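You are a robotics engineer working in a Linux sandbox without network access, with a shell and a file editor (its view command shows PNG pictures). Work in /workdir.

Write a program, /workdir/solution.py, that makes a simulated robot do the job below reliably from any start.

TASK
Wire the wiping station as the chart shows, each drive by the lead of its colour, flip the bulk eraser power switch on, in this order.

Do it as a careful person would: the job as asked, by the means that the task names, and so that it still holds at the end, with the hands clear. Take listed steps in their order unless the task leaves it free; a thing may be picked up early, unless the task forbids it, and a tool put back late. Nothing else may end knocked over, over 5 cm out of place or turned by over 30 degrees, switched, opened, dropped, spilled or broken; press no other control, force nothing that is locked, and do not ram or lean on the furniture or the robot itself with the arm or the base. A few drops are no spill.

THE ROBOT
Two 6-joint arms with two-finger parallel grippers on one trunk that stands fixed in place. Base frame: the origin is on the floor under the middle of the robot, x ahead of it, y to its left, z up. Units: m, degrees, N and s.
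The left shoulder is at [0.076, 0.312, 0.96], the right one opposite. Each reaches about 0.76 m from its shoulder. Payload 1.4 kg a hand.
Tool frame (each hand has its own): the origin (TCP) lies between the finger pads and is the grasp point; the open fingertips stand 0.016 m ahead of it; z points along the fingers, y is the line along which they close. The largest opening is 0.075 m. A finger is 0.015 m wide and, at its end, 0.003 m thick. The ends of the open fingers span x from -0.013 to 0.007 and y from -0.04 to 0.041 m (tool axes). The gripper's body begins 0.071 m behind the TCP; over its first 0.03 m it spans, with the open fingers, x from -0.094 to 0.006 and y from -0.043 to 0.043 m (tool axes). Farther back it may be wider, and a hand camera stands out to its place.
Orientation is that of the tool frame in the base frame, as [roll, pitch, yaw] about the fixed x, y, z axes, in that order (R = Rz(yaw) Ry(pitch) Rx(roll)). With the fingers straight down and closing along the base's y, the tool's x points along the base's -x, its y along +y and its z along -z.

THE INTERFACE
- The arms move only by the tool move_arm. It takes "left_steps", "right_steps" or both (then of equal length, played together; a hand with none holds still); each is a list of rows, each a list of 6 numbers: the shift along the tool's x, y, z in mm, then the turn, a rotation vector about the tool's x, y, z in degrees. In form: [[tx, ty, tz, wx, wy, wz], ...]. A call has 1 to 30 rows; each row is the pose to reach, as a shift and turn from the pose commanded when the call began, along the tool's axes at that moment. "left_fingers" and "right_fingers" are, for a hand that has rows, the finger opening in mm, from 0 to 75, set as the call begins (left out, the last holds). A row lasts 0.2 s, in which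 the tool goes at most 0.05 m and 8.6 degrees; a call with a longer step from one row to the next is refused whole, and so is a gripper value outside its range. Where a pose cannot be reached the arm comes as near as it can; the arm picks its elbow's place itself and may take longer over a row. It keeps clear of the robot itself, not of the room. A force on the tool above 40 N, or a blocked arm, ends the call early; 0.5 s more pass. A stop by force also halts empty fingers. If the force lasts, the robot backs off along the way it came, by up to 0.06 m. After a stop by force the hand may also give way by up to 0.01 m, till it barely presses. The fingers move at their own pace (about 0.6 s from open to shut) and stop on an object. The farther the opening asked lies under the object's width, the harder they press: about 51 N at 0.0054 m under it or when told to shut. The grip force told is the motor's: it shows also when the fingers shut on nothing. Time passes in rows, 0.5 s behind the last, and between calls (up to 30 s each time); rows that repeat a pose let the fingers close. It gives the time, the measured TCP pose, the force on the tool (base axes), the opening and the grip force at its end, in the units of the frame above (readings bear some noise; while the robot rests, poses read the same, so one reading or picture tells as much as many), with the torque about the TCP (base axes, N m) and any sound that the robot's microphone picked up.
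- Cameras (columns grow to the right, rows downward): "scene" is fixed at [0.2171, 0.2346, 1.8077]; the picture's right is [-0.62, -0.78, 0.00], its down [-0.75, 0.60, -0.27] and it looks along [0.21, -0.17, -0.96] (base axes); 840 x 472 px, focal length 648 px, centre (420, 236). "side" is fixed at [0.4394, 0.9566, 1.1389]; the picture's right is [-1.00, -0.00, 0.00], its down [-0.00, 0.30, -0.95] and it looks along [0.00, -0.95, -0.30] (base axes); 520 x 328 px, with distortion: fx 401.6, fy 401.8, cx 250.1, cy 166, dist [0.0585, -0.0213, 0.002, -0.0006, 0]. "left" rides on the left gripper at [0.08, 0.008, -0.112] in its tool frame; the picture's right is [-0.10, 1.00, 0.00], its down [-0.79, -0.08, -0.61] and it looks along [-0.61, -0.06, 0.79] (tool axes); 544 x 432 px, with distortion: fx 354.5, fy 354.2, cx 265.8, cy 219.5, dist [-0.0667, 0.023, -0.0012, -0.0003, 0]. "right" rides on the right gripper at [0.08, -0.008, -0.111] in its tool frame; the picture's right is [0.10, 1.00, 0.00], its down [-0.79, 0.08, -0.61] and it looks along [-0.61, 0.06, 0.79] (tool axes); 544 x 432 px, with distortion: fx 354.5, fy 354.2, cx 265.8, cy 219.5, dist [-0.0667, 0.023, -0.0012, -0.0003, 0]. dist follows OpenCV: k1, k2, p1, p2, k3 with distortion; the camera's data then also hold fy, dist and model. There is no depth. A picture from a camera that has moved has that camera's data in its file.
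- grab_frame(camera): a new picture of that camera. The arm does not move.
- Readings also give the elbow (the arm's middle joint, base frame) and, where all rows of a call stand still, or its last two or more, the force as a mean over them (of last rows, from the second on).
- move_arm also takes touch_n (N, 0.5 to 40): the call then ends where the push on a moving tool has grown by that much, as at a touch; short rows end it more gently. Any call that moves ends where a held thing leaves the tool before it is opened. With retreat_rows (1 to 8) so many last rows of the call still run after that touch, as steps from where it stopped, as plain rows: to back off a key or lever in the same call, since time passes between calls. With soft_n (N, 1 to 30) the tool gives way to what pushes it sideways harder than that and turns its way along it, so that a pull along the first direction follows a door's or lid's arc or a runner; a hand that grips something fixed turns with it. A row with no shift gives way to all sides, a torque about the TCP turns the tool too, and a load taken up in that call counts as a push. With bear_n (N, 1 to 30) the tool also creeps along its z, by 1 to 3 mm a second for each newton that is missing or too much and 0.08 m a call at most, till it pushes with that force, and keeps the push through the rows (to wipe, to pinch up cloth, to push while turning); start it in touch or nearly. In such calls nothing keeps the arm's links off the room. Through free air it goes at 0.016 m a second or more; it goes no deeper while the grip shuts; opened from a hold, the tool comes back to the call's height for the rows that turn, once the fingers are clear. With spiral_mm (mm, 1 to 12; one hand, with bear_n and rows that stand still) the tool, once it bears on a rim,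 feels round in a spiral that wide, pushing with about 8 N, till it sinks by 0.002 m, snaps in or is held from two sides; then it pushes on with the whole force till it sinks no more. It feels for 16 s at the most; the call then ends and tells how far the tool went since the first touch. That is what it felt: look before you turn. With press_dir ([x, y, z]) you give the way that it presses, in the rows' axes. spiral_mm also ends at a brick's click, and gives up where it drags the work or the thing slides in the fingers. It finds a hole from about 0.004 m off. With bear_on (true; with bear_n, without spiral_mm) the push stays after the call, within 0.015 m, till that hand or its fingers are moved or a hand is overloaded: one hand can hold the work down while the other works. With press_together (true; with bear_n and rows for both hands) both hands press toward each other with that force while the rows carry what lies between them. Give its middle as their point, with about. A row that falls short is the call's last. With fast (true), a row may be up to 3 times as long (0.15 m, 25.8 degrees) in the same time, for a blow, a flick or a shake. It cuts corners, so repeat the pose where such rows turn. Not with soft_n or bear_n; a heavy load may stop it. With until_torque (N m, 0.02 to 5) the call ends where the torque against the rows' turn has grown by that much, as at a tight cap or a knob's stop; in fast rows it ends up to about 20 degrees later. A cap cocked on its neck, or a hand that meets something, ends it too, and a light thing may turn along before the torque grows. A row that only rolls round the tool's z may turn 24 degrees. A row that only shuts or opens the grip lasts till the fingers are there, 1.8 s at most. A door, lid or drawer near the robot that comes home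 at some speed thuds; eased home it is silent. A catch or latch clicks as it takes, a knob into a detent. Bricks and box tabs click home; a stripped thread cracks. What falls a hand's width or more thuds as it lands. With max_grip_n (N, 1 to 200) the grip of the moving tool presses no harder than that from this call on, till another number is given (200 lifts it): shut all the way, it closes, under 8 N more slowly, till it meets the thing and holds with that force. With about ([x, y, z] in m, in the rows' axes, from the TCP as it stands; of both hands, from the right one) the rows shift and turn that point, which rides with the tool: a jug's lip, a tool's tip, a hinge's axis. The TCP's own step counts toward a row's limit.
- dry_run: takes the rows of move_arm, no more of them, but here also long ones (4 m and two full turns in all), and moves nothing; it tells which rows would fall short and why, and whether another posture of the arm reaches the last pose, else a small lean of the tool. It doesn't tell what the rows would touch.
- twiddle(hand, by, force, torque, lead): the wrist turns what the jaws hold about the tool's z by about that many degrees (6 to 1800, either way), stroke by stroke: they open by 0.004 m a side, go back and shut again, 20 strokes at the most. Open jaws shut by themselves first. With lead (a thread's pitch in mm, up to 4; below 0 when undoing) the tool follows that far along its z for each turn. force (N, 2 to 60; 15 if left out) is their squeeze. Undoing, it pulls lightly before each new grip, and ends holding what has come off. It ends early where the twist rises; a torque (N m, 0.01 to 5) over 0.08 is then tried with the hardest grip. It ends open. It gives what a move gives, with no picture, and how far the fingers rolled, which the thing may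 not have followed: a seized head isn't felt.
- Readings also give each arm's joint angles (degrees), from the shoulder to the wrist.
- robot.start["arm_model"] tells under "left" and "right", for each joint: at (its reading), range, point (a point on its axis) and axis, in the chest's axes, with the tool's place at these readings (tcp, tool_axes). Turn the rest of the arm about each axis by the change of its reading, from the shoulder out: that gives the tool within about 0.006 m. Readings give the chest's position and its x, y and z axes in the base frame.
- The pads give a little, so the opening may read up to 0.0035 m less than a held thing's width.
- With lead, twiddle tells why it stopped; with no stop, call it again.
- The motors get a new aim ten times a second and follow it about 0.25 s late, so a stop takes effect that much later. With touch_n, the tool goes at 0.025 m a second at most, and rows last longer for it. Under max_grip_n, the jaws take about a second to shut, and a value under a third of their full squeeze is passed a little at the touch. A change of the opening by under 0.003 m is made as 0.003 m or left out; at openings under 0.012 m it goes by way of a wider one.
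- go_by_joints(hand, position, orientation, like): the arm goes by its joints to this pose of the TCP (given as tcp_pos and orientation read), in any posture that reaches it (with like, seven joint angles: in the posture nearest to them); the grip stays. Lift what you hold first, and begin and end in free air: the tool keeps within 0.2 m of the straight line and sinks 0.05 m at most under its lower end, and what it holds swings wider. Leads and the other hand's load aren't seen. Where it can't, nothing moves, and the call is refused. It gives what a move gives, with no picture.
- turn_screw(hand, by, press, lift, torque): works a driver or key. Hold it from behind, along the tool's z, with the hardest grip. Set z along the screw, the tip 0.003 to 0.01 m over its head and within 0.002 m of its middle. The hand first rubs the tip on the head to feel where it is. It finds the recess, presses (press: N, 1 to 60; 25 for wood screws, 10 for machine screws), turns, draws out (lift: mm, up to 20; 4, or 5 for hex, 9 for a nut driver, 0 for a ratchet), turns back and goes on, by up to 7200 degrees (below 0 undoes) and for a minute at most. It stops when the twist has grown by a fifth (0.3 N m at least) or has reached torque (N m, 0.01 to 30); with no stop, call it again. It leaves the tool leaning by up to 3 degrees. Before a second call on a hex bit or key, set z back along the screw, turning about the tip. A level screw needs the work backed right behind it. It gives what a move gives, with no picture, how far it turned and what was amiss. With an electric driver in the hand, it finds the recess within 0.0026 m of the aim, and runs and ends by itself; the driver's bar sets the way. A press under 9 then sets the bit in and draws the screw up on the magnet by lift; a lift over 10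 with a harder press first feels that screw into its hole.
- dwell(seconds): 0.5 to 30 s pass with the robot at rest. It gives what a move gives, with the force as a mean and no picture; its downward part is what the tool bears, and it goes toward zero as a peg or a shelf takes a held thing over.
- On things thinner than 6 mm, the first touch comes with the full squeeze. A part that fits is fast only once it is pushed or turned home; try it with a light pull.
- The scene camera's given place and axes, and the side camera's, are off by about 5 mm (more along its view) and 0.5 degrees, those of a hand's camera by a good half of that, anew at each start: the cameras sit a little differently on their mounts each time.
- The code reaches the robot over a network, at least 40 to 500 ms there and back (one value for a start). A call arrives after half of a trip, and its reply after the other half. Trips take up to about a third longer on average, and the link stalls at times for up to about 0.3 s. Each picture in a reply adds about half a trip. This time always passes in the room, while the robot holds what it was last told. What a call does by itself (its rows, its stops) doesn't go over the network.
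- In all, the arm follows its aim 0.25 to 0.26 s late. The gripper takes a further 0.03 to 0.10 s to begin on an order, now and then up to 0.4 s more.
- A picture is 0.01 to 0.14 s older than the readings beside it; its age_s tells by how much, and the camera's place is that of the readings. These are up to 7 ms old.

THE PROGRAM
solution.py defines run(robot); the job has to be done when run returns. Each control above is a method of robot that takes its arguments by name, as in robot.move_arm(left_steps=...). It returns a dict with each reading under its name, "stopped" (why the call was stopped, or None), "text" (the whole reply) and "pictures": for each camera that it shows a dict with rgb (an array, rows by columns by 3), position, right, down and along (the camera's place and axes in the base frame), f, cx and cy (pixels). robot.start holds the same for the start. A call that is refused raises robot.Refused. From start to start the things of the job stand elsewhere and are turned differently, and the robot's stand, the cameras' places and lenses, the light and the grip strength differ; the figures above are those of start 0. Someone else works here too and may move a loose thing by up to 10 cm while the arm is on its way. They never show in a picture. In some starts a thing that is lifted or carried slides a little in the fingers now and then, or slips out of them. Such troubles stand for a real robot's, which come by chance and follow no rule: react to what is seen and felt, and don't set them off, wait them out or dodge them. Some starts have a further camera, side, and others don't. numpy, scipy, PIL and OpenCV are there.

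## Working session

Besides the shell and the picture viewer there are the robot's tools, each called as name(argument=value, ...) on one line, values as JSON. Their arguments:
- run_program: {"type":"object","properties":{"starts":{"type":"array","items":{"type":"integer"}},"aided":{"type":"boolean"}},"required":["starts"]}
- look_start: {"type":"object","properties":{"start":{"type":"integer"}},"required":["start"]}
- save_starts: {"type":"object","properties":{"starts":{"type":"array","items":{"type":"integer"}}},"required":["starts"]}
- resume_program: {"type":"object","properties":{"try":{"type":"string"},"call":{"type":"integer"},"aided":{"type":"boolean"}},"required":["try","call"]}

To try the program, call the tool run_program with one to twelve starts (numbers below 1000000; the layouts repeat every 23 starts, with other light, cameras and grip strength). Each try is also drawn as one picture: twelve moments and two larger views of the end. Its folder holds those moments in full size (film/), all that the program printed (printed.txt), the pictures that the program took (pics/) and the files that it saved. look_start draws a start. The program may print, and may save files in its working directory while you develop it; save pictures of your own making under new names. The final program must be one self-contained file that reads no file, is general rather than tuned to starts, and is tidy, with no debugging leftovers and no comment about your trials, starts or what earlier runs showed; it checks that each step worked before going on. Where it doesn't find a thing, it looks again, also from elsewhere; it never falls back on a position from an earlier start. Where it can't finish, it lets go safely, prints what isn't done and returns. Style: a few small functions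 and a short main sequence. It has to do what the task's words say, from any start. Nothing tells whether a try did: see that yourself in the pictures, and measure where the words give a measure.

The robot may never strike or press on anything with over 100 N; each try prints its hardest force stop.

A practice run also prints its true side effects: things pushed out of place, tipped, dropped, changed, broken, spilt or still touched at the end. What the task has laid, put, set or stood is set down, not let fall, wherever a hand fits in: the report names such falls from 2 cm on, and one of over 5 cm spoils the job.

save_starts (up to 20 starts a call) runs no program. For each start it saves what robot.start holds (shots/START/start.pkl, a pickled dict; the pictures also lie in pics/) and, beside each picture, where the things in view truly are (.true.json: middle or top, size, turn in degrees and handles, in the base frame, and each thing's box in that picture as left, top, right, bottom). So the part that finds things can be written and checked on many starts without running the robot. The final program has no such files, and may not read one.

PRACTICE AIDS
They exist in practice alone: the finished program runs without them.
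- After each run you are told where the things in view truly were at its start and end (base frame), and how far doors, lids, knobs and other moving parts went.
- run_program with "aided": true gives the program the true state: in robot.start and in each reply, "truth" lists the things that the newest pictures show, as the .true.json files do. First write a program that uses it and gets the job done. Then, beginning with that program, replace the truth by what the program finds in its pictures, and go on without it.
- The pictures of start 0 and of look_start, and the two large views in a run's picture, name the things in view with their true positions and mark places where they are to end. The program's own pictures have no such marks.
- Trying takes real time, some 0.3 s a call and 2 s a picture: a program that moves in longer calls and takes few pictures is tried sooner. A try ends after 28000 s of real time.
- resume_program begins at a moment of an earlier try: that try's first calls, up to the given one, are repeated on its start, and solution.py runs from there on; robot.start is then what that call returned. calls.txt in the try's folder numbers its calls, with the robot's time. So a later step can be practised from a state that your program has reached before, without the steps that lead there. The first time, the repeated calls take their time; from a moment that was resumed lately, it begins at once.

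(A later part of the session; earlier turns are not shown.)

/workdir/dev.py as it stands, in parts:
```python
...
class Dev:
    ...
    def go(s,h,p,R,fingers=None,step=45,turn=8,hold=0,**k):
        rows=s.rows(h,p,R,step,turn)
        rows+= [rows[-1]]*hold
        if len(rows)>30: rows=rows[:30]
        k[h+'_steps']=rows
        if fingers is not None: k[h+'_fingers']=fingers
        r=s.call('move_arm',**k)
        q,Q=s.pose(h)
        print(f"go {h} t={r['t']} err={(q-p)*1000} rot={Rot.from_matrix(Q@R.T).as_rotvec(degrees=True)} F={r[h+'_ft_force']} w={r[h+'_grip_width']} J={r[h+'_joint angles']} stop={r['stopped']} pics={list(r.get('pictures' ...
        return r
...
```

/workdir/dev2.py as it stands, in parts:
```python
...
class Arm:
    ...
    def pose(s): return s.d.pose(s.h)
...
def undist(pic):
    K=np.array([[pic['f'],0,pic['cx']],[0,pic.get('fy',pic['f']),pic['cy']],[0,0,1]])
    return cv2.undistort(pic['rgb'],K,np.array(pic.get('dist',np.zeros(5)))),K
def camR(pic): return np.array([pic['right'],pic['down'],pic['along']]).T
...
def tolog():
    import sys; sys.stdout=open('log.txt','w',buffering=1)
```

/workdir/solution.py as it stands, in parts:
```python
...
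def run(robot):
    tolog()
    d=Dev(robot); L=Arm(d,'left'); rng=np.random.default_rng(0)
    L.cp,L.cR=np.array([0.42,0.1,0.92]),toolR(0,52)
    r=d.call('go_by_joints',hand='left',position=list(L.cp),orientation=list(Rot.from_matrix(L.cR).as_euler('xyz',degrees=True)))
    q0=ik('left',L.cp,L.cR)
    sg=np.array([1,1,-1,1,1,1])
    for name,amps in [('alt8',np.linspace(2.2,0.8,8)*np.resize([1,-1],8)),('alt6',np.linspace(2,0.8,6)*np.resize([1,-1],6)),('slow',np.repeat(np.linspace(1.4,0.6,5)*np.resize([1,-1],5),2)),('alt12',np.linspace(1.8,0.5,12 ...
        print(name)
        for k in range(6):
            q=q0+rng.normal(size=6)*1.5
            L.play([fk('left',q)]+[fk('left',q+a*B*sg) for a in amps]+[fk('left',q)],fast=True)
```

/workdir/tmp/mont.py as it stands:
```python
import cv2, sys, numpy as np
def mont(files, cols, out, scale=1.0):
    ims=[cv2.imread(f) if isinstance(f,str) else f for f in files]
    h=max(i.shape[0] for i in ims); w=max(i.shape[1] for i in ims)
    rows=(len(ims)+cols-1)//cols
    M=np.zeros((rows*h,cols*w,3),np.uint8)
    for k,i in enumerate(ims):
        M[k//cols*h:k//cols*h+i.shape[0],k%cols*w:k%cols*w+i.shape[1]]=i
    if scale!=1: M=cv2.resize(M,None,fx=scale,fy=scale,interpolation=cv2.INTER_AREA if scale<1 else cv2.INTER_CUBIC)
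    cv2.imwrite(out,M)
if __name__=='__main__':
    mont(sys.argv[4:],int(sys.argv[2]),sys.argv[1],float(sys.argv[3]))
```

run_program(starts=[1,2], aided=true)

```text
start 1: the program ran to its end; ended at 67 s after 25 calls; force stops 0; side effects: none; picture: runs/007_start1/film.png
truly, at the start (base frame, m): red drive lead middle [0.468, 0.415, 0.744]; red drive plug middle [0.456, 0.31, 0.745], turned -172.0 degrees; red drive plug middle [0.506, 0.317, 0.745], turned -173.0 degrees; yellow drive lead middle [0.385, 0.336, 0.743]; yellow drive plug middle [0.36, 0.233, 0.745], turned 180.0 degrees; yellow drive plug middle [0.41, 0.233, 0.745], turned 180.0 degrees; green drive lead middle [0.501, 0.346, 0.743]; green drive plug middle [0.475, 0.244, 0.745], turned 179.0 degrees; green drive plug middle [0.525, 0.244, 0.745], turned 179.0 degrees; blue drive lead middle [0.606, -0.21, 0.744]; blue drive plug middle [0.615, -0.104, 0.745], turned -17.0 degrees; blue drive plug middle [0.662, -0.122, 0.745], turned -19.0 degrees; white drive lead middle [0.415, -0.297, 0.743]; white drive plug middle [0.377, -0.199, 0.745], turned 7.0 degrees; white drive plug middle [0.427, -0.192, 0.745], turned 7.0 degrees; orange drive lead middle [0.551, -0.244, 0.743]
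truly, at the end (base frame, m): red drive lead middle [0.468, 0.415, 0.744]; red drive plug middle [0.456, 0.31, 0.745], turned -172.0 degrees; red drive plug middle [0.506, 0.317, 0.745], turned -173.0 degrees; yellow drive lead middle [0.385, 0.336, 0.743]; yellow drive plug middle [0.36, 0.233, 0.745], turned 180.0 degrees; yellow drive plug middle [0.41, 0.233, 0.745], turned 180.0 degrees; green drive lead middle [0.501, 0.346, 0.743]; green drive plug middle [0.475, 0.244, 0.745], turned 179.0 degrees; green drive plug middle [0.525, 0.244, 0.745], turned 179.0 degrees; blue drive lead middle [0.606, -0.21, 0.744]; blue drive plug middle [0.615, -0.104, 0.745], turned -17.0 degrees; blue drive plug middle [0.662, -0.122, 0.745], turned -19.0 degrees; white drive lead middle [0.415, -0.297, 0.743]; white drive plug middle [0.377, -0.199, 0.745], turned 7.0 degrees; white drive plug middle [0.427, -0.192, 0.745], turned 7.0 degrees; orange drive lead middle [0.551, -0.244, 0.743]

start 2: the program ran to its end; ended at 73 s after 25 calls; force stops 0; side effects: none; picture: runs/007_start2/film.png
truly, at the start (base frame, m): red drive lead middle [0.711, 0.342, 0.743]; red drive plug middle [0.643, 0.261, 0.745], turned 154.0 degrees; red drive plug middle [0.688, 0.239, 0.745], turned 154.0 degrees; yellow drive lead middle [0.331, 0.212, 0.742]; yellow drive plug middle [0.351, 0.109, 0.745], turned -155.0 degrees; yellow drive plug middle [0.396, 0.129, 0.745], turned -155.0 degrees; green drive lead middle [0.464, 0.334, 0.743]; green drive plug middle [0.488, 0.231, 0.745], turned -153.0 degrees; green drive plug middle [0.533, 0.254, 0.745], turned -153.0 degrees; blue drive lead middle [0.483, -0.321, 0.744]; blue drive plug middle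 [0.457, -0.218, 0.745], turned 1.0 degrees; blue drive plug middle [0.507, -0.218, 0.745], turned 0.0 degrees; white drive lead middle [0.367, -0.188, 0.743]; white drive plug middle [0.337, -0.087, 0.745], turned 2.0 degrees; white drive plug middle [0.387, -0.085, 0.745], turned 2.0 degrees; orange drive lead middle [0.462, -0.248, 0.743]
truly, at the end (base frame, m): red drive lead middle [0.711, 0.342, 0.743]; red drive plug middle [0.643, 0.261, 0.745], turned 154.0 degrees; red drive plug middle [0.688, 0.239, 0.745], turned 154.0 degrees; yellow drive lead middle [0.331, 0.212, 0.742]; yellow drive plug middle [0.351, 0.109, 0.745], turned -155.0 degrees; yellow drive plug middle [0.396, 0.129, 0.745], turned -155.0 degrees; green drive lead middle [0.464, 0.334, 0.743]; green drive plug middle [0.488, 0.231, 0.745], turned -153.0 degrees; green drive plug middle [0.533, 0.254, 0.745], turned -153.0 degrees; blue drive lead middle [0.483, -0.321, 0.744]; blue drive plug middle [0.457, -0.218, 0.745], turned 1.0 degrees; blue drive plug middle [0.507, -0.218, 0.745], turned 0.0 degrees; white drive lead middle [0.367, -0.188, 0.743]; white drive plug middle [0.337, -0.087, 0.745], turned 2.0 degrees; white drive plug middle [0.387, -0.085, 0.745], turned 2.0 degrees; orange drive lead middle [0.462, -0.248, 0.743]
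```

```bash
cd /workdir; for r in runs/007*; do cat $r/log.txt | sed 's/p=.*m-c/m-c/; s/w=0.07[0-9]*//; s/stop=None//; s/F=.*dJ/dJ/; s/left //' | cut -c1-130; done
```

```text
alt8
t=3.8 m-c=[-1.1  0.7 -3.8] rot=[ 0.5  0.5 -0. ] dJ=[-0.1  0.4  0.   0.2 -0.  -0. ] 
t=6.3 m-c=[-0.9  1.9 -2.9] rot=[0.4 0.6 0.3] dJ=[ 0.1  0.3 -0.1  0.5  0.1  0.1] 
t=8.9 m-c=[-0.9  1.3 -4. ] rot=[ 0.5  0.4 -0.1] dJ=[-0.   0.2  0.3 -0.1 -0.  -0.1] 
t=11.4 m-c=[-1.1  2.  -3.5] rot=[0.4 0.3 0.2] dJ=[ 0.1  0.3  0.4 -0.1  0.2 -0. ] 
t=13.9 m-c=[-1.6  1.4 -3.9] rot=[ 0.6  0.7 -0. ] dJ=[ 0.   0.4  0.1  0.4 -0.  -0.1] 
t=16.5 m-c=[-0.2 -0.  -2.4] rot=[ 0.1  0.2 -0.1] dJ=[ 0.   0.3  0.1 -0.2 -0.1 -0. ] 
alt6
t=18.6 m-c=[-0.   0.4 -1.7] rot=[ 0.1 -0.1  0.1] dJ=[-0.   0.2  0.2 -0.4  0.2  0. ] 
t=20.8 m-c=[-2.4  0.6 -4.1] rot=[ 0.3  0.9 -0.1] dJ=[-0.   0.2  0.2  0.4 -0.3  0.1] 
t=22.9 m-c=[-1.6  1.3 -2.8] rot=[0.4 0.4 0.3] dJ=[-0.1  0.2  0.2  0.4  0.4  0.2] 
t=25.1 m-c=[ 0.6  0.2 -2.4] rot=[0.2 0.1 0.1] dJ=[ 0.   0.4  0.  -0.3  0.2  0. ] 
t=27.2 m-c=[-1.4  0.8 -3.6] rot=[ 0.4  0.6 -0.1] dJ=[ 0.   0.3  0.2  0.2 -0.2  0. ] 
t=29.4 m-c=[-2.1  3.6 -5.2] rot=[0.8 0.9 0.3] dJ=[ 0.1  0.3  0.2  0.4  0.2 -0.1] 
slow
t=32.3 m-c=[-1.2  0.8 -1.7] rot=[0.2 0.3 0.1] dJ=[-0.   0.   0.3  0.1  0.1  0. ] 
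t=35.2 m-c=[-1.1  0.8 -2.1] rot=[ 0.2  0.2 -0. ] dJ=[ 0.   0.1  0.3 -0.1 -0.1 -0. ] 
t=38.2 m-c=[-0.1  0.5 -0.9] rot=[-0.1  0.1  0.1] dJ=[ 0.1  0.1  0.1 -0.  -0.2  0.1] 
t=41.1 m-c=[-0.5  1.1 -1.8] rot=[ 0.2  0.2 -0. ] dJ=[ 0.   0.1  0.2 -0.2  0.  -0.1] 
t=44.1 m-c=[-0.5  0.4 -1.8] rot=[0.2 0.  0. ] dJ=[-0.   0.1  0.2 -0.2  0.2  0. ] 
t=47.0 m-c=[-1.   1.3 -2.9] rot=[ 0.3  0.2 -0. ] dJ=[-0.1  0.1  0.4 -0.1  0.1 -0. ] 
alt12
t=50.4 m-c=[-0.5 -0.3 -1.5] rot=[-0.2  0.1  0.1] dJ=[-0.   0.   0.3 -0.3 -0.1  0.1] 
t=53.7 m-c=[-0.2  1.1 -3.2] rot=[0.3 0.4 0. ] dJ=[ 0.1  0.5  0.1  0.   0.1 -0. ] 
t=57.1 m-c=[-1.   1.1 -1.7] rot=[0.3 0.2 0.1] dJ=[-0.1  0.1  0.2  0.1  0.3  0.1] 
t=60.4 m-c=[-0.5  1.2 -3.6] rot=[0.4 0.4 0.2] dJ=[0.  0.4 0.1 0.1 0.1 0. ] 
t=63.8 m-c=[ 0.7 -0.7 -1.2] rot=[-0.2  0.2 -0.1] dJ=[ 0.2  0.3 -0.1 -0.1 -0.3 -0. ] 
t=67.1 m-c=[ 0.1  0.9 -2.2] rot=[0.3 0.4 0.2] dJ=[ 0.1  0.4 -0.1  0.2  0.   0. ] 
alt8
t=4.5 m-c=[-1.6  0.4 -3.5] rot=[ 0.4  0.4 -0.1] dJ=[-0.1  0.3  0.2  0.1  0.1  0.1] 
t=7.3 m-c=[-1.1  0.4 -2.8] rot=[ 0.4  0.4 -0. ] dJ=[-0.1  0.3 -0.1  0.2  0.1 -0. ] 
t=10.0 m-c=[ 1.3  2.  -5.3] rot=[0.5 0.5 0.2] dJ=[ 0.3  0.7 -0.  -0.2 -0.  -0. ] 
t=12.8 m-c=[ 0.2  1.9 -2.2] rot=[0.3 0.2 0.2] dJ=[ 0.2  0.4 -0.   0.1  0.1 -0. ] 
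t=15.6 m-c=[-1.6  0.2 -2.6] rot=[ 0.3  0.4 -0.1] dJ=[-0.1  0.1  0.2  0.1 -0.  -0. ] 
t=18.3 m-c=[ 0.8  1.2 -4. ] rot=[0.2 0.3 0.1] dJ=[ 0.2  0.5  0.2 -0.4 -0.1 -0.1] 
alt6
t=20.7 m-c=[ 0.8 -0.1 -1.1] rot=[0.2 0.  0.1] dJ=[-0.   0.4 -0.2 -0.   0.3  0. ] 
t=23.1 m-c=[-0.8  0.5 -0.9] rot=[ 0.2  0.5 -0.1] dJ=[ 0.1  0.1 -0.2  0.6 -0.2 -0. ] 
t=25.5 m-c=[-0.7  0.4 -1. ] rot=[0.5 0.2 0. ] dJ=[-0.1  0.1 -0.1  0.4  0.3 -0.1] 
t=27.8 m-c=[ 0.8  2.2 -3.7] rot=[0.5 0.1 0.5] dJ=[ 0.2  0.6  0.  -0.1  0.4  0. ] 
t=30.2 m-c=[-0.8 -0.1 -3.8] rot=[ 0.5  0.7 -0.2] dJ=[ 0.   0.7 -0.2  0.4 -0.3 -0.1] 
t=32.6 m-c=[-1.1  1.5 -3.1] rot=[ 0.5  0.5 -0. ] dJ=[ 0.   0.2  0.   0.4  0.  -0.1] 
slow
t=35.8 m-c=[-1.2  2.  -2.5] rot=[ 0.3  0.3 -0.1] dJ=[ 0.2  0.   0.4 -0.1 -0.1 -0.2] 
t=39.0 m-c=[ 0.2  0.9 -1.6] rot=[0.1 0.2 0. ] dJ=[ 0.1  0.2  0.  -0.1 -0.2 -0. ] 
t=42.2 m-c=[-0.9  0.1 -1.8] rot=[0.1 0.1 0.1] dJ=[-0.1  0.1  0.3 -0.2  0.1  0.2] 
t=45.4 m-c=[-2.5  1.1 -4.4] rot=[ 0.2  0.6 -0.1] dJ=[-0.1  0.2  0.5 -0.1 -0.1  0.2] 
t=48.5 m-c=[-1.9  0.8 -1.6] rot=[ 0.2  0.1 -0. ] dJ=[-0.1 -0.1  0.4 -0.1  0.1  0. ] 
t=51.7 m-c=[-0.5  2.1 -3.8] rot=[ 0.2  0.4 -0. ] dJ=[ 0.2  0.1  0.5 -0.2 -0.2 -0.1] 
alt12
t=55.3 m-c=[ 0.3  1.4 -1.1] rot=[-0.2  0.1  0.1] dJ=[ 0.3 -0.1  0.3 -0.3 -0.2  0. ] 
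t=58.8 m-c=[-0.9  0.9 -3.9] rot=[0.4 0.6 0. ] dJ=[ 0.1  0.5  0.1  0.1 -0.1 -0. ] 
t=62.4 m-c=[-0.9  1.4 -2.9] rot=[0.4 0.3 0. ] dJ=[ 0.   0.3  0.3 -0.1  0.2 -0.1] 
t=66.0 m-c=[-0.6  2.8 -3.7] rot=[0.5 0.3 0.4] dJ=[ 0.1  0.2  0.3 -0.   0.3  0.1] 
t=69.5 m-c=[-0.8 -0.4 -2.2] rot=[ 0.1  0.3 -0.1] dJ=[-0.   0.1  0.2 -0.1 -0.2 -0. ] 
t=73.1 m-c=[ 0.5  2.4 -2.8] rot=[0.5 0.2 0.3] dJ=[ 0.2  0.4  0.1  0.   0.3 -0.1] 
```

```bash
cd /workdir
cat > tmp/rect.py <<'E'
import sys; sys.path.insert(0,'/workdir'); sys.path.insert(0,'/workdir/tmp')
from dev2 import *
from mont import mont
def load(f):
    r=pickle.load(open(f,'rb')); return list(r['pictures'].values())[0]
def rect(pic,z,x0,x1,y0,y1,res):
    im,K=undist(pic)
    X,Y=np.meshgrid(np.arange(x1,x0,-res),np.arange(y1,y0,-res),indexing='ij')
    P=(np.stack([X,Y,X*0+z],-1)-pic['position'])@camR(pic)@K.T
    o=cv2.remap(im,(P[...,0]/P[...,2]).astype('f'),(P[...,1]/P[...,2]).astype('f'),cv2.INTER_CUBIC)[...,::-1].copy()
    for x in np.arange(x0,x1,0.02): cv2.putText(o,f'{x:.2f}',(0,int((x1-x)/res)),0,0.4,(0,0,255)); o[int((x1-x)/res)-1,::6]=(0,0,255)
    for y in np.arange(y0,y1,0.02): cv2.putText(o,f'{y:.2f}',(int((y1-y)/res),12),0,0.4,(0,0,255)); o[::6,int((y1-y)/res)-1]=(0,0,255)
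    return o
if __name__=='__main__':
    R='runs/005_start4/'
    mont([rect(load(R+'v0.pkl'),0.76,0.36,0.52,-0.12,0.22,0.0004),rect(load(R+'v3.pkl'),0.76,0.36,0.52,-0.12,0.22,0.0004),rect(load(R+'v1.pkl'),0.82,0.50,0.66,-0.12,0.22,0.0004),rect(load(R+'v2.pkl'),0.82,0.50,0.66,-0.12,0.22,0.0004)],2,'tmp/a.png')
E
python3 tmp/rect.py
```

```text
(no output)
```

View /workdir/tmp/a.png

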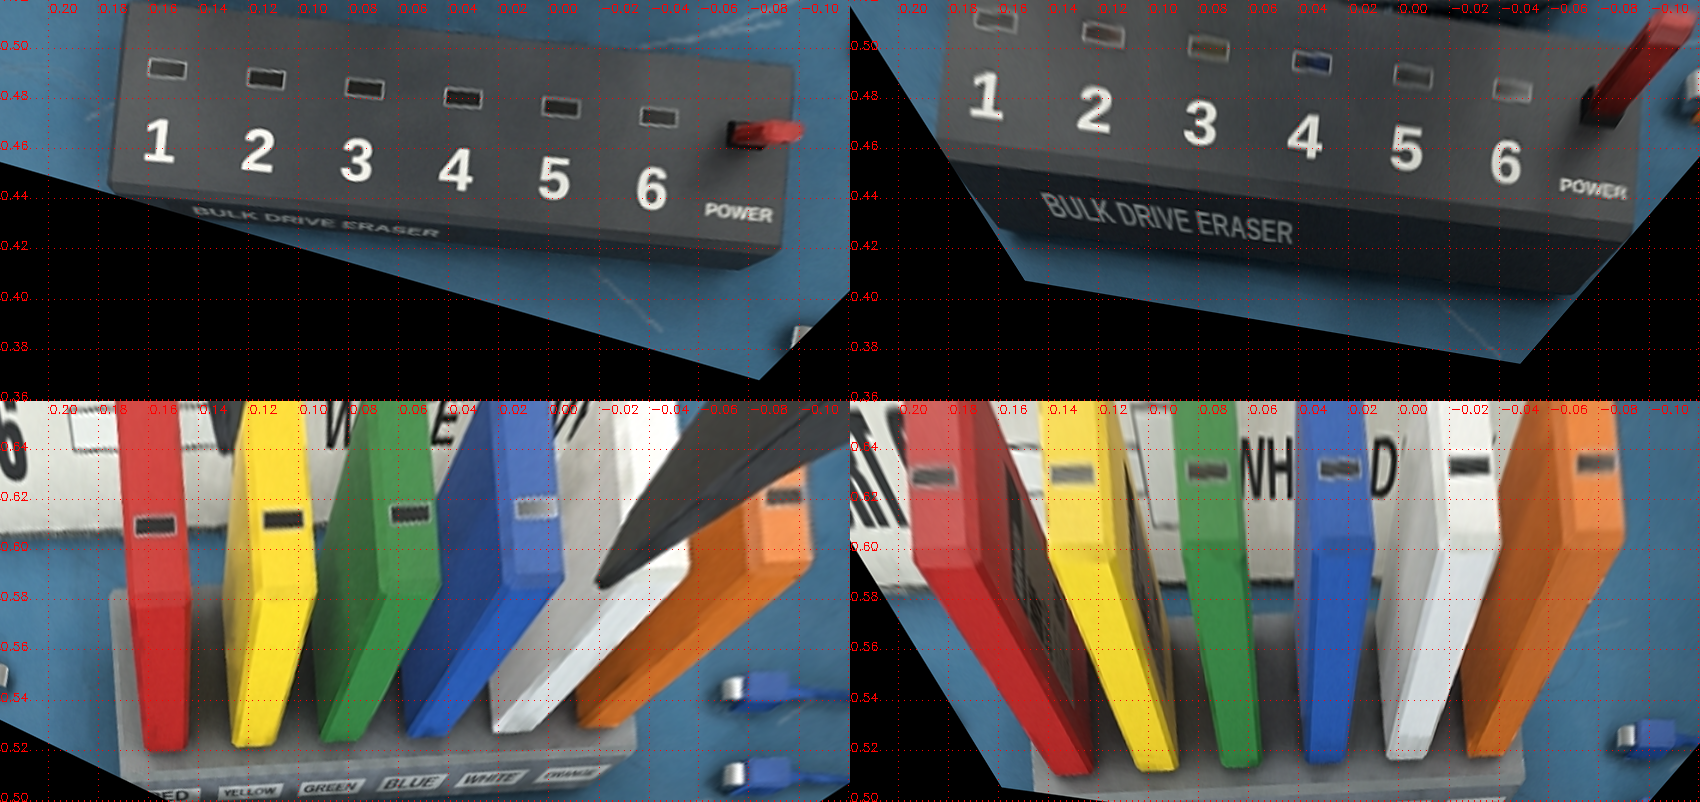

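```bash
cd /workdir; cat > tmp/dims.py <<'E'
import sys; sys.path.insert(0,'/workdir'); sys.path.insert(0,'/workdir/tmp')
from dev2 import *
from rect import load, mont
from scipy.optimize import least_squares
import itertools
def T(p=(0,0,0),R=np.eye(3)):
    M=np.eye(4); M[:3,:3]=R; M[:3,3]=p; return M
def ap(M,P): return P@M[:3,:3].T+M[:3,3]
def block(lo,hi,c):
    lo=np.array(lo);hi=np.array(hi); m=(lo+hi)/2;h=(hi-lo)/2
    return np.array([m+np.array(s)*(h-c*(1-np.eye(3)[k])) for s in itertools.product((-1,1),repeat=3) for k in range(3)])
D0=dict(hp=.038,hz=.025,hf=-.05,hb=.022,hl=.114,hr=-.15,hc=.001,sw=.0138,sh=.0064,dp=.042,dz=.095,df=-.028,db=.038,dw=.021,dc=.002,rz=.02,rf=-.04,rb=.05,rl=.135,rc=.002)
names=list(D0)
def rectv(y,z,D): return np.array([[a*D['sh']/2,y+b*D['sw']/2,z] for a,b in ((-1,-1),(-1,1),(1,1),(1,-1))])
def bodies(D):
    B=[(0,'hub',block([D['hf'],D['hr'],0],[D['hb'],D['hl'],D['hz']],D['hc'])),(1,'rack',block([D['rf'],-D['rl'],0],[D['rb'],D['rl'],D['rz']],D['rc']))]
    B.append((0,'crease',np.array([[D['hf']+D['hc']/2,D['hr']+.004,D['hz']-D['hc']/2],[D['hf']+D['hc']/2,D['hl']-.004,D['hz']-D['hc']/2]])))
    for i in range(6):
        y=(2.5-i)*D['dp']
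        B.append((1,'drive',block([D['df'],y-D['dw']/2,D['rz']-.002],[D['db'],y+D['dw']/2,D['dz']],D['dc'])))
        B.append((1,'sock',rectv(y,D['dz'],D))); B.append((0,'sock',rectv((2.5-i)*D['hp'],D['hz'],D)))
    return B
def hidden(P,eye,boxes):
    out=np.zeros(len(P),bool)
    for M,V in boxes:
        Mi=np.linalg.inv(M); lo=V.min(0)+.0012; hi=V.max(0)-.0012
        a=ap(Mi,P); d=ap(Mi,eye)-a
        t1=(lo-a)/d; t2=(hi-a)/d
        tn=np.minimum(t1,t2).max(1); tf=np.maximum(t1,t2).min(1)
        out|=(tn<tf)&(tf>0)&(tn<1)
    return out
def proj(K,C,P):
    Q=ap(np.linalg.inv(C),P)@K.T; return Q[...,:2]/Q[...,2:]
GM=np.zeros((432,544),np.uint8)
cv2.fillPoly(GM,[np.array([[180,178],[194,190],[196,388],[280,388],[280,345],[376,338],[358,175],[372,166],[460,275],[544,330],[544,432],[70,432],[30,350],[110,270]])],1)
def run(sets):
    views=[]
    for si,(files,_) in enumerate(sets):
        for f in files:
            pic=load(f); im,K=undist(pic); views.append((si,im.astype('f'),K,T(pic['position'],Rot.from_matrix(camR(pic)).as_matrix()),f))
    nd=len(names); ns=len(sets)
    x0=np.r_[[D0[n] for n in names],np.concatenate([s[1] for s in sets]),np.zeros(6*len(views))]
    def unpack(x):
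        D=dict(zip(names,x[:nd])); o=x[nd:nd+6*ns].reshape(ns,2,3); c=x[nd+6*ns:].reshape(-1,6)
        O=[[T([a[0],a[1],.74],rv([0,0,np.degrees(a[2])])) for a in s] for s in o]
        C=[v[3]@T(k[:3],Rot.from_rotvec(k[3:]).as_matrix()) for v,k in zip(views,c)]
        return D,O,C
    x=x0.copy()
    for it,rng in enumerate([16,12,10,8,6,5,4,3,3,2,2]):
        D,O,C=unpack(x); B=bodies(D); obs=[]; ims=[]
        for vi,(si,im,K,_,f) in enumerate(views):
            boxes=[(O[si][b[0]],b[2]) for b in B if b[1] in('hub','rack','drive')]
            g=cv2.GaussianBlur(im,(0,0),0.7); dr=cv2.resize(im[...,::-1].astype(np.uint8),None,fx=2,fy=2,interpolation=cv2.INTER_CUBIC)
            for bi,(oi,kind,V) in enumerate(B):
                W=ap(O[si][oi],V)
                if ap(np.linalg.inv(C[vi]),W)[:,2].min()<0.02: continue
                uv=proj(K,C[vi],W); h=cv2.convexHull(uv.astype('f'),returnPoints=False).ravel()
                for a,b in list(zip(h,np.roll(h,-1)))[:1 if kind=='crease' else 99]:
                    L=np.linalg.norm(uv[b]-uv[a]); n=int(L/(3 if kind=='sock' else 6))
                    if n<1: continue
                    if kind!='sock' and max(V[a,2],V[b,2])<V[:,2].min()+.004 and kind!='crease': continue
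                    t=(np.arange(n)+.5)/n; P=W[a]+t[:,None]*(W[b]-W[a]); u=proj(K,C[vi],P)
                    nr=np.array([uv[b,1]-uv[a,1],uv[a,0]-uv[b,0]])/L
                    ok=(u>6).all(1)&(u<[538,426]).all(1)
                    ok[ok]=GM[u[ok,1].astype(int),u[ok,0].astype(int)]==0
                    ok&=~hidden(P,C[vi][:3,3],boxes)
                    if not ok.any(): continue
                    t=t[ok];u=u[ok]
                    s=np.arange(-rng-1,rng+1.01,.25); S=(u[:,None]+s[:,None]*nr).astype('f')
                    pr=cv2.remap(g,S[...,0],S[...,1],cv2.INTER_CUBIC)
                    if kind=='sock' and rng<5:
                        m=pr.min(2); e=2*m[:,4:-4]-m[:,8:]-m[:,:-8]
                    elif kind=='drive' and rng<5 and np.ptp(np.median(pr[:,0],0))>25:
                        ch=pr/(pr.sum(2,keepdims=True)+20); e=np.linalg.norm(pr[:,8:]-pr[:,:-8],axis=2)
                    else: e=np.linalg.norm(pr[:,8:]-pr[:,:-8],axis=2)
                    k=(e*np.exp(-.5*(s[4:-4]/rng)**2)).argmax(1); good=(e[np.arange(len(k)),k]>8)&(k>0)&(k<e.shape[1]-1)
                    d=s[4:-4][k]
                    obs.append((vi,si,bi,a,b,t[good],nr,u[good]@nr+d[good]))
                    for q,dd,gg in zip(u,d,good): cv2.circle(dr,tuple(((q*2+.5)*8).astype(int)),8,(255,0,255) if gg and abs(dd)<1 else (0,0,255),-1,cv2.LINE_AA,3)
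            ims.append(dr)
        def res(x,raw=False):
            D,O,C=unpack(x); B=bodies(D); Ms={}
            r=[]
            for vi,si,bi,a,b,t,nr,tg in obs:
                oi,_,V=B[bi]
                if (vi,oi) not in Ms: Ms[vi,oi]=views[vi][2]@(np.linalg.inv(C[vi])@O[si][oi])[:3]
                M=Ms[vi,oi]; Q=(V[a]+t[:,None]*(V[b]-V[a]))@M[:,:3].T+M[:,3]; r.append(Q[:,:2]@nr/Q[:,2]-tg)
            return np.concatenate(r)
        sig=np.r_[np.full(nd,.0003 if it<2 else .004),np.full(6*ns,.05),np.tile([.0004]*3+[.002]*3,len(views))]
        r0=res(x); J=np.stack([(res(x+1e-6*e)-r0)/1e-6 for e in np.eye(len(x))],1); dx=np.zeros(len(x))
        for k in range(8):
            r=r0+J@dx; w=1/(1+(r/(rng/6))**2)/(rng/2)**2
            dx=-np.linalg.solve(J.T@(J*w[:,None])+np.diag(1/sig**2),J.T@(w*r0)+(x-x0)/sig**2)
        x=x+dx; print(it,len(r0),np.median(abs(r0)))
    print({n:round(v*1000,2) for n,v in zip(names,map(float,x))}); print(x[nd:nd+6*ns].reshape(-1,3)); print((x[nd+6*ns:].reshape(-1,6)*([1000]*3+[57.3]*3)).round(1))
    pickle.dump((unpack(x),[v[4] for v in views]),open('tmp/dims.pkl','wb'))
    return ims
if __name__=='__main__':
    R='runs/005_start4/'
    ims=run([([R+f'v{i}.pkl' for i in range(6)],[0.476,0.06,-0.095,0.578,0.068,0.035])])
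    mont(ims[:4],2,'tmp/a.png',0.8)
E
time python3 tmp/dims.py
```

```text
0 2126 7.000000000000043
1 2171 4.249999999999954
2 2114 3.4999999999998295
3 2067 2.0000000000001137
4 1965 1.5000000000001705
5 1886 1.2500000000000568
6 1723 1.0000000000000426
7 1655 0.7499999999998579
8 1654 0.5000000000000568
9 1495 0.2500000000002842
10 1499 0.2500000000002274
{'hp': 37.44, 'hz': 29.08, 'hf': -49.66, 'hb': 25.46, 'hl': 114.0, 'hr': -145.3, 'hc': 1.44, 'sw': 13.74, 'sh': 6.26, 'dp': 41.84, 'dz': 95.9, 'df': -26.79, 'db': 40.37, 'dw': 16.81, 'dc': -0.54, 'rz': 17.25, 'rf': -38.45, 'rb': 48.6, 'rl': 131.96, 'rc': 2.91}
[[ 0.4781  0.0573 -0.0979]
 [ 0.5754  0.0697  0.0153]]
[[ 0.2  0.1  0.1 -0.   0.   0.1]
 [-0.2  0.3  0.1 -0.1 -0.1 -0.1]
 [-0.1 -0.3  0.   0.1 -0.1 -0.1]
 [ 0.2 -0.1 -0.1  0.   0.2 -0.4]
 [-0.4  0.4 -0.3 -0.1 -0.1 -0.1]
 [ 0.3 -0.5  0.1  0.2 -0.   0.1]]
real	0m5.360s
user	0m6.526s
sys	0m0.132s
```

View /workdir/tmp/a.png

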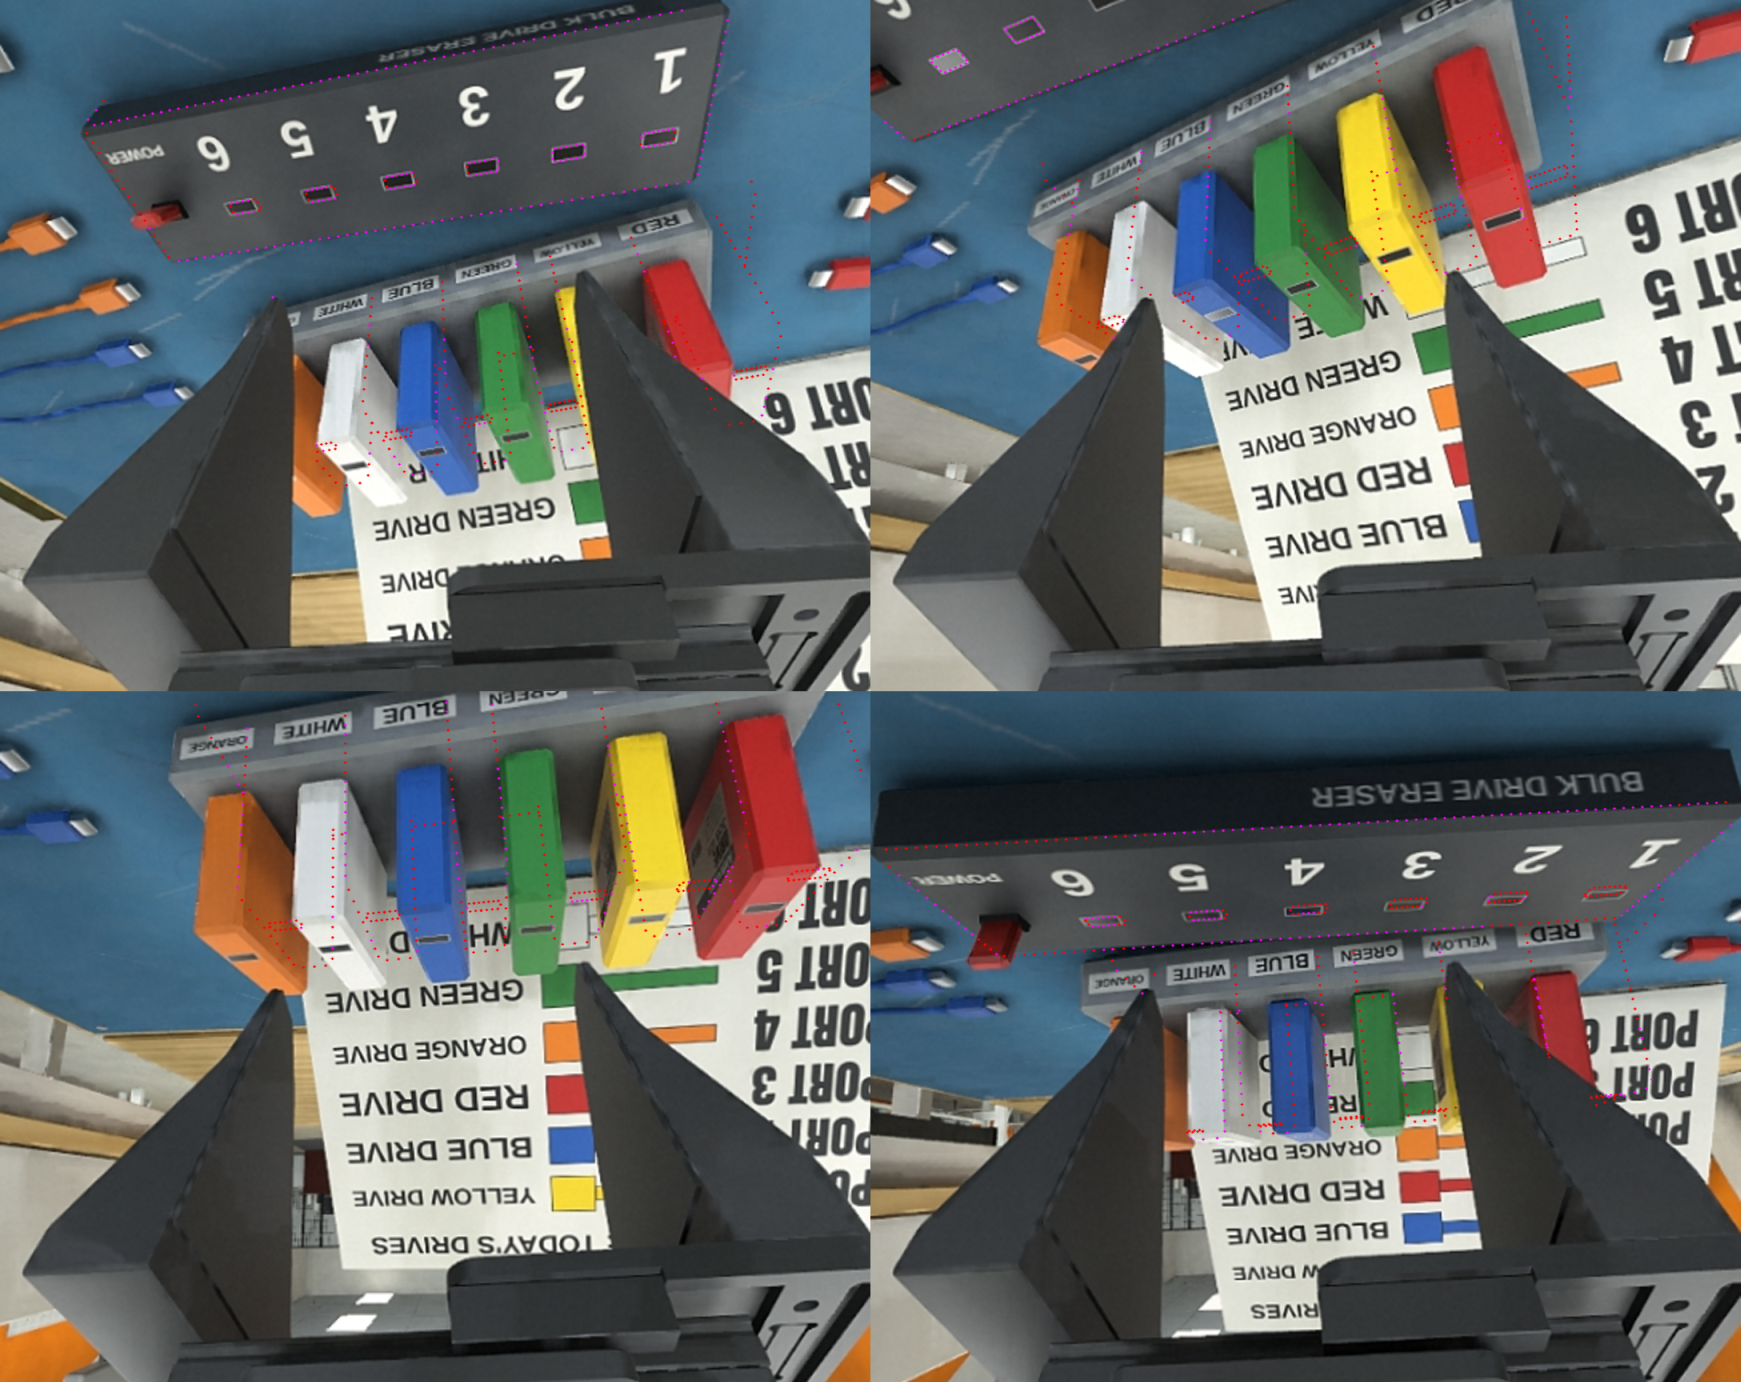

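```bash
cd /workdir; cat > tmp/t.py <<'E'
import sys; sys.path.insert(0,'/workdir'); sys.path.insert(0,'/workdir/tmp')
from dims import *
R='runs/005_start4/'
c=[load(R+f'v{i}.pkl')['position'] for i in (1,2)]
for a,b in [((.609,.163),(.629,.186)),((.621,-.089),(.634,-.079)),((.614,.061),(.631,.076))]:
    A=np.zeros((3,3));y=np.zeros(3)
    for o,p in zip(c,(a,b)):
        d=np.r_[p,.82]-o; d/=np.linalg.norm(d); M=np.eye(3)-np.outer(d,d); A+=M;y+=M@o
    print(np.linalg.solve(A,y))
E
python3 tmp/t.py
```

```text
[0.5811 0.1602 0.8437]
[ 0.5931 -0.0606  0.841 ]
[0.5881 0.0706 0.8413]
```

```bash
cd /workdir; sed -i 's/^D0=dict.*/D0=dict(hp=.0375,hz=.029,hf=-.05,hb=.025,hl=.114,hr=-.145,hc=.0015,sw=.0138,sh=.0064,dp=.044,dz=.102,df=-.025,db=.038,dw=.022,dc=.002,rz=.022,rf=-.05,rb=.055,rl=.135,rc=.003)/; s/\[0.476,0.06,-0.095,0.578,0.068,0.035\]/[0.478,0.0573,-0.098,0.587,0.05,0.054]/; s/\[.0004\]\*3+\[.002\]\*3/[.0002]*3+[.002]*3/' tmp/dims.py; sed -i 's/ims\[:4\],2,.tmp.a.png.,0.8/[ims[i] for i in (1,2,3,4)],2,"tmp\/a.png",0.75/' tmp/dims.py; python3 tmp/dims.py | tail -12
```

```text
8 2144 0.49999999999995737
9 2060 0.2500000000001137
10 2094 0.2500000000001137
{'hp': 37.55, 'hz': 29.45, 'hf': -49.85, 'hb': 25.75, 'hl': 115.04, 'hr': -145.82, 'hc': 2.13, 'sw': 13.66, 'sh': 6.28, 'dp': 43.21, 'dz': 102.8, 'df': -27.05, 'db': 44.69, 'dw': 19.31, 'dc': -0.99, 'rz': 28.41, 'rf': -50.0, 'rb': 52.88, 'rl': 133.34, 'rc': 1.21}
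[[ 0.478   0.0572 -0.0971]
 [ 0.5878  0.0476  0.0576]]
[[ 0.2 -0.   0.  -0.   0.2  0.1]
 [-0.1  0.1  0.1 -0.2 -0.1 -0.2]
 [-0.2 -0.  -0.1  0.  -0.4 -0.3]
 [ 0.2  0.1 -0.   0.   0.5 -0.5]
 [-0.2  0.   0.  -0.2 -0.2 -0.2]
 [ 0.1 -0.2 -0.1  0.2  0.   0.1]]
```

View /workdir/tmp/a.png

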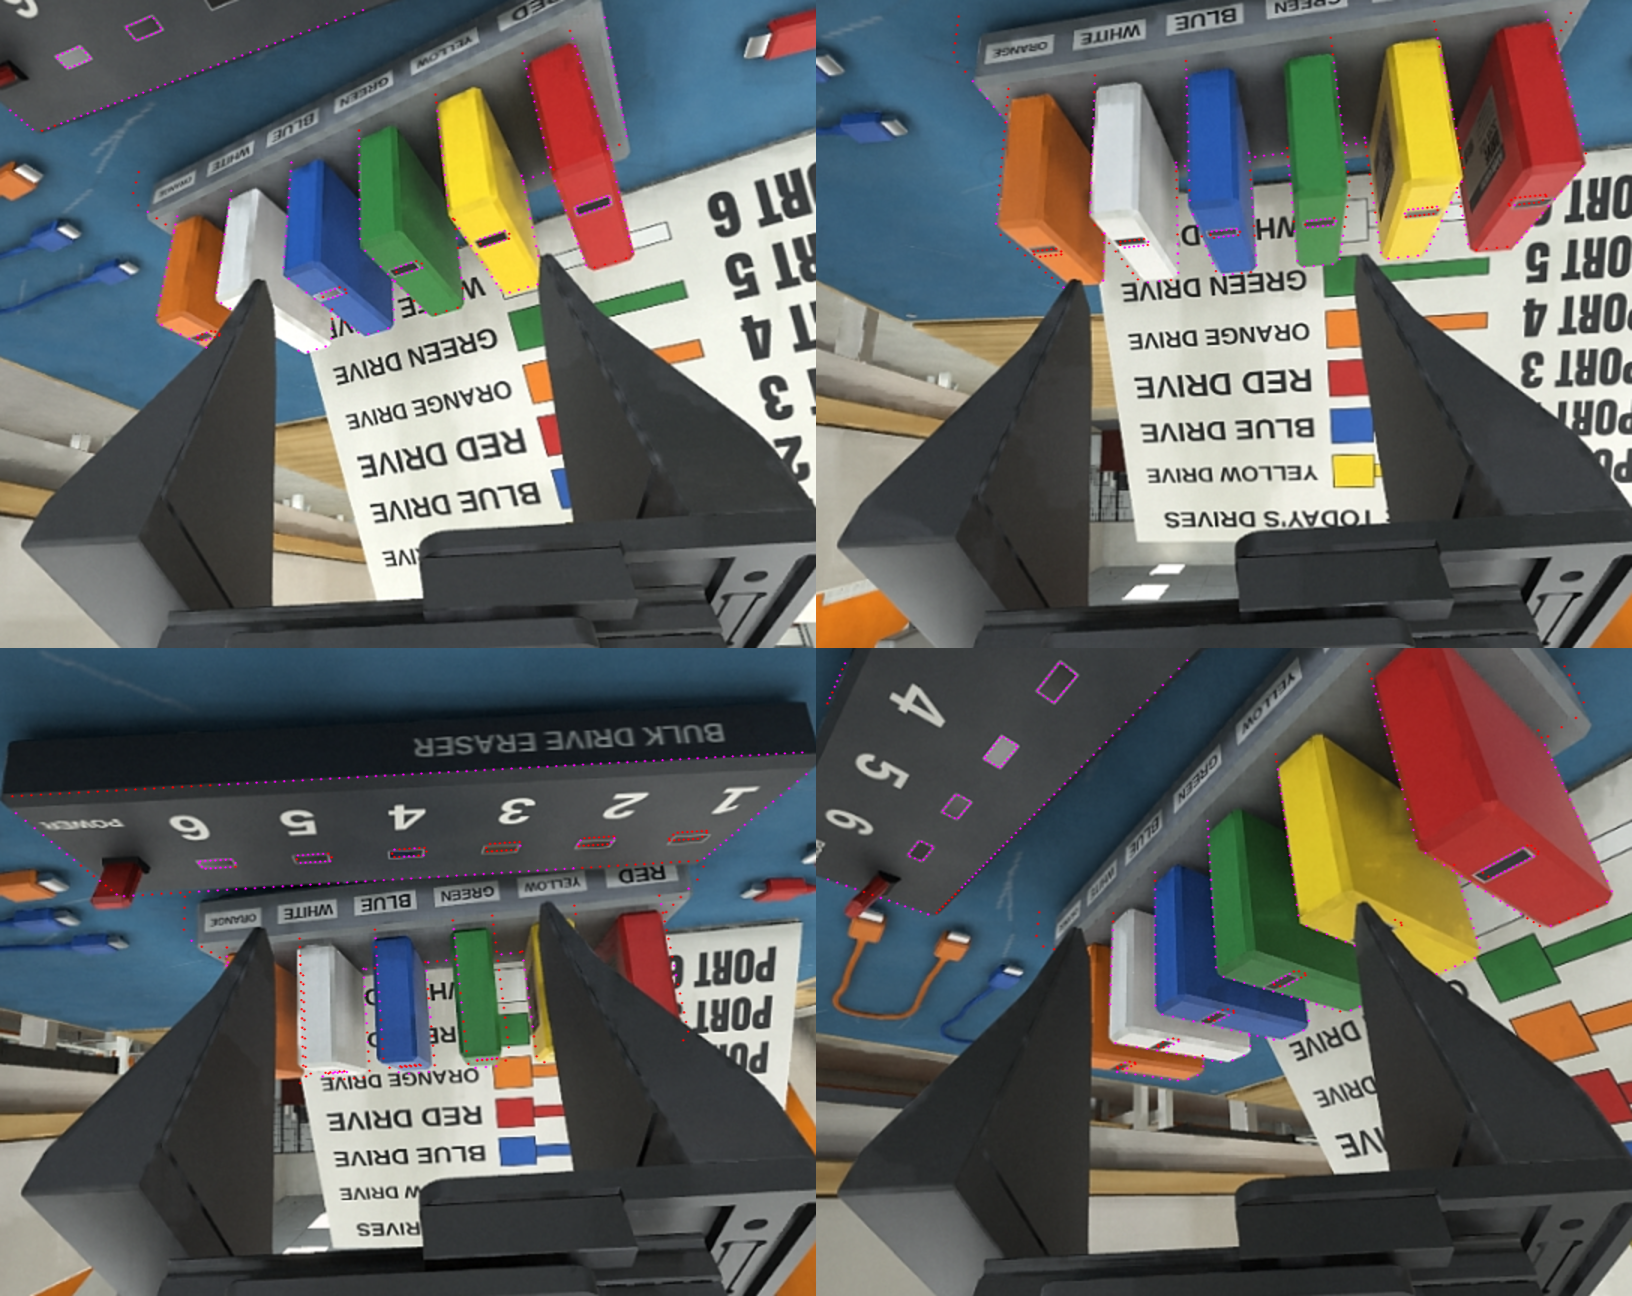

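```bash
cd /workdir; sed -i 's/^D0=dict.*/D0=dict(hp=.038,hz=.028,hf=-.0505,hb=.026,hl=.116,hr=-.1475,hc=.002,sw=.0138,sh=.0064,dp=.0437,dz=.102,df=-.027,db=.045,dw=.021,dc=.002,rz=.026,rf=-.045,rb=.055,rl=.132,rc=.003)/; s/\[.0002\]\*3+\[.002\]\*3/[.003]*3+[.02]*3/; s/np.full(nd,.0003 if it<2 else .004)/[1e-5 if n in ("hp","dc","hc","rc") and (it<8 or n=="hp") else .0003 if it<2 else .004 for n in names]/; s/\[16,12,10,8,6,5,4,3,3,2,2\]/[8,8,8,6,6,5,4,4,3,3,3,2,2,2,2]/; s/if kind!=.sock. and max/if kind in ("hub","rack") and max/; s/D\[.rz.\]-.002/D["rz"]-.01/' tmp/dims.py;  python3 tmp/dims.py | tail -12
```

```text
12 1794 0.2499999999998863
13 1795 0.2499999999998863
14 1964 0.24999999999994316
{'hp': 38.0, 'hz': 29.19, 'hf': -48.34, 'hb': 26.48, 'hl': 115.46, 'hr': -149.19, 'hc': 3.51, 'sw': 13.96, 'sh': 6.41, 'dp': 43.97, 'dz': 105.08, 'df': -25.74, 'db': 52.43, 'dw': 21.99, 'dc': 2.91, 'rz': 34.21, 'rf': -36.67, 'rb': 51.94, 'rl': 134.16, 'rc': 3.42}
[[ 0.4808  0.0549 -0.0877]
 [ 0.588   0.0439  0.0718]]
[[ 1.  -2.1  0.8 -1.  -0.1 -0.5]
 [-1.2 -0.6  1.9 -0.8  0.  -0.6]
 [-1.4 -1.1 -0.9 -0.9 -0.6 -1.4]
 [ 2.6  1.7  0.3  0.2 -0.3 -1.4]
 [-1.1 -0.9  1.3 -1.   0.3 -0.2]
 [ 0.5 -1.2  0.3 -0.3  0.4  0.3]]
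```

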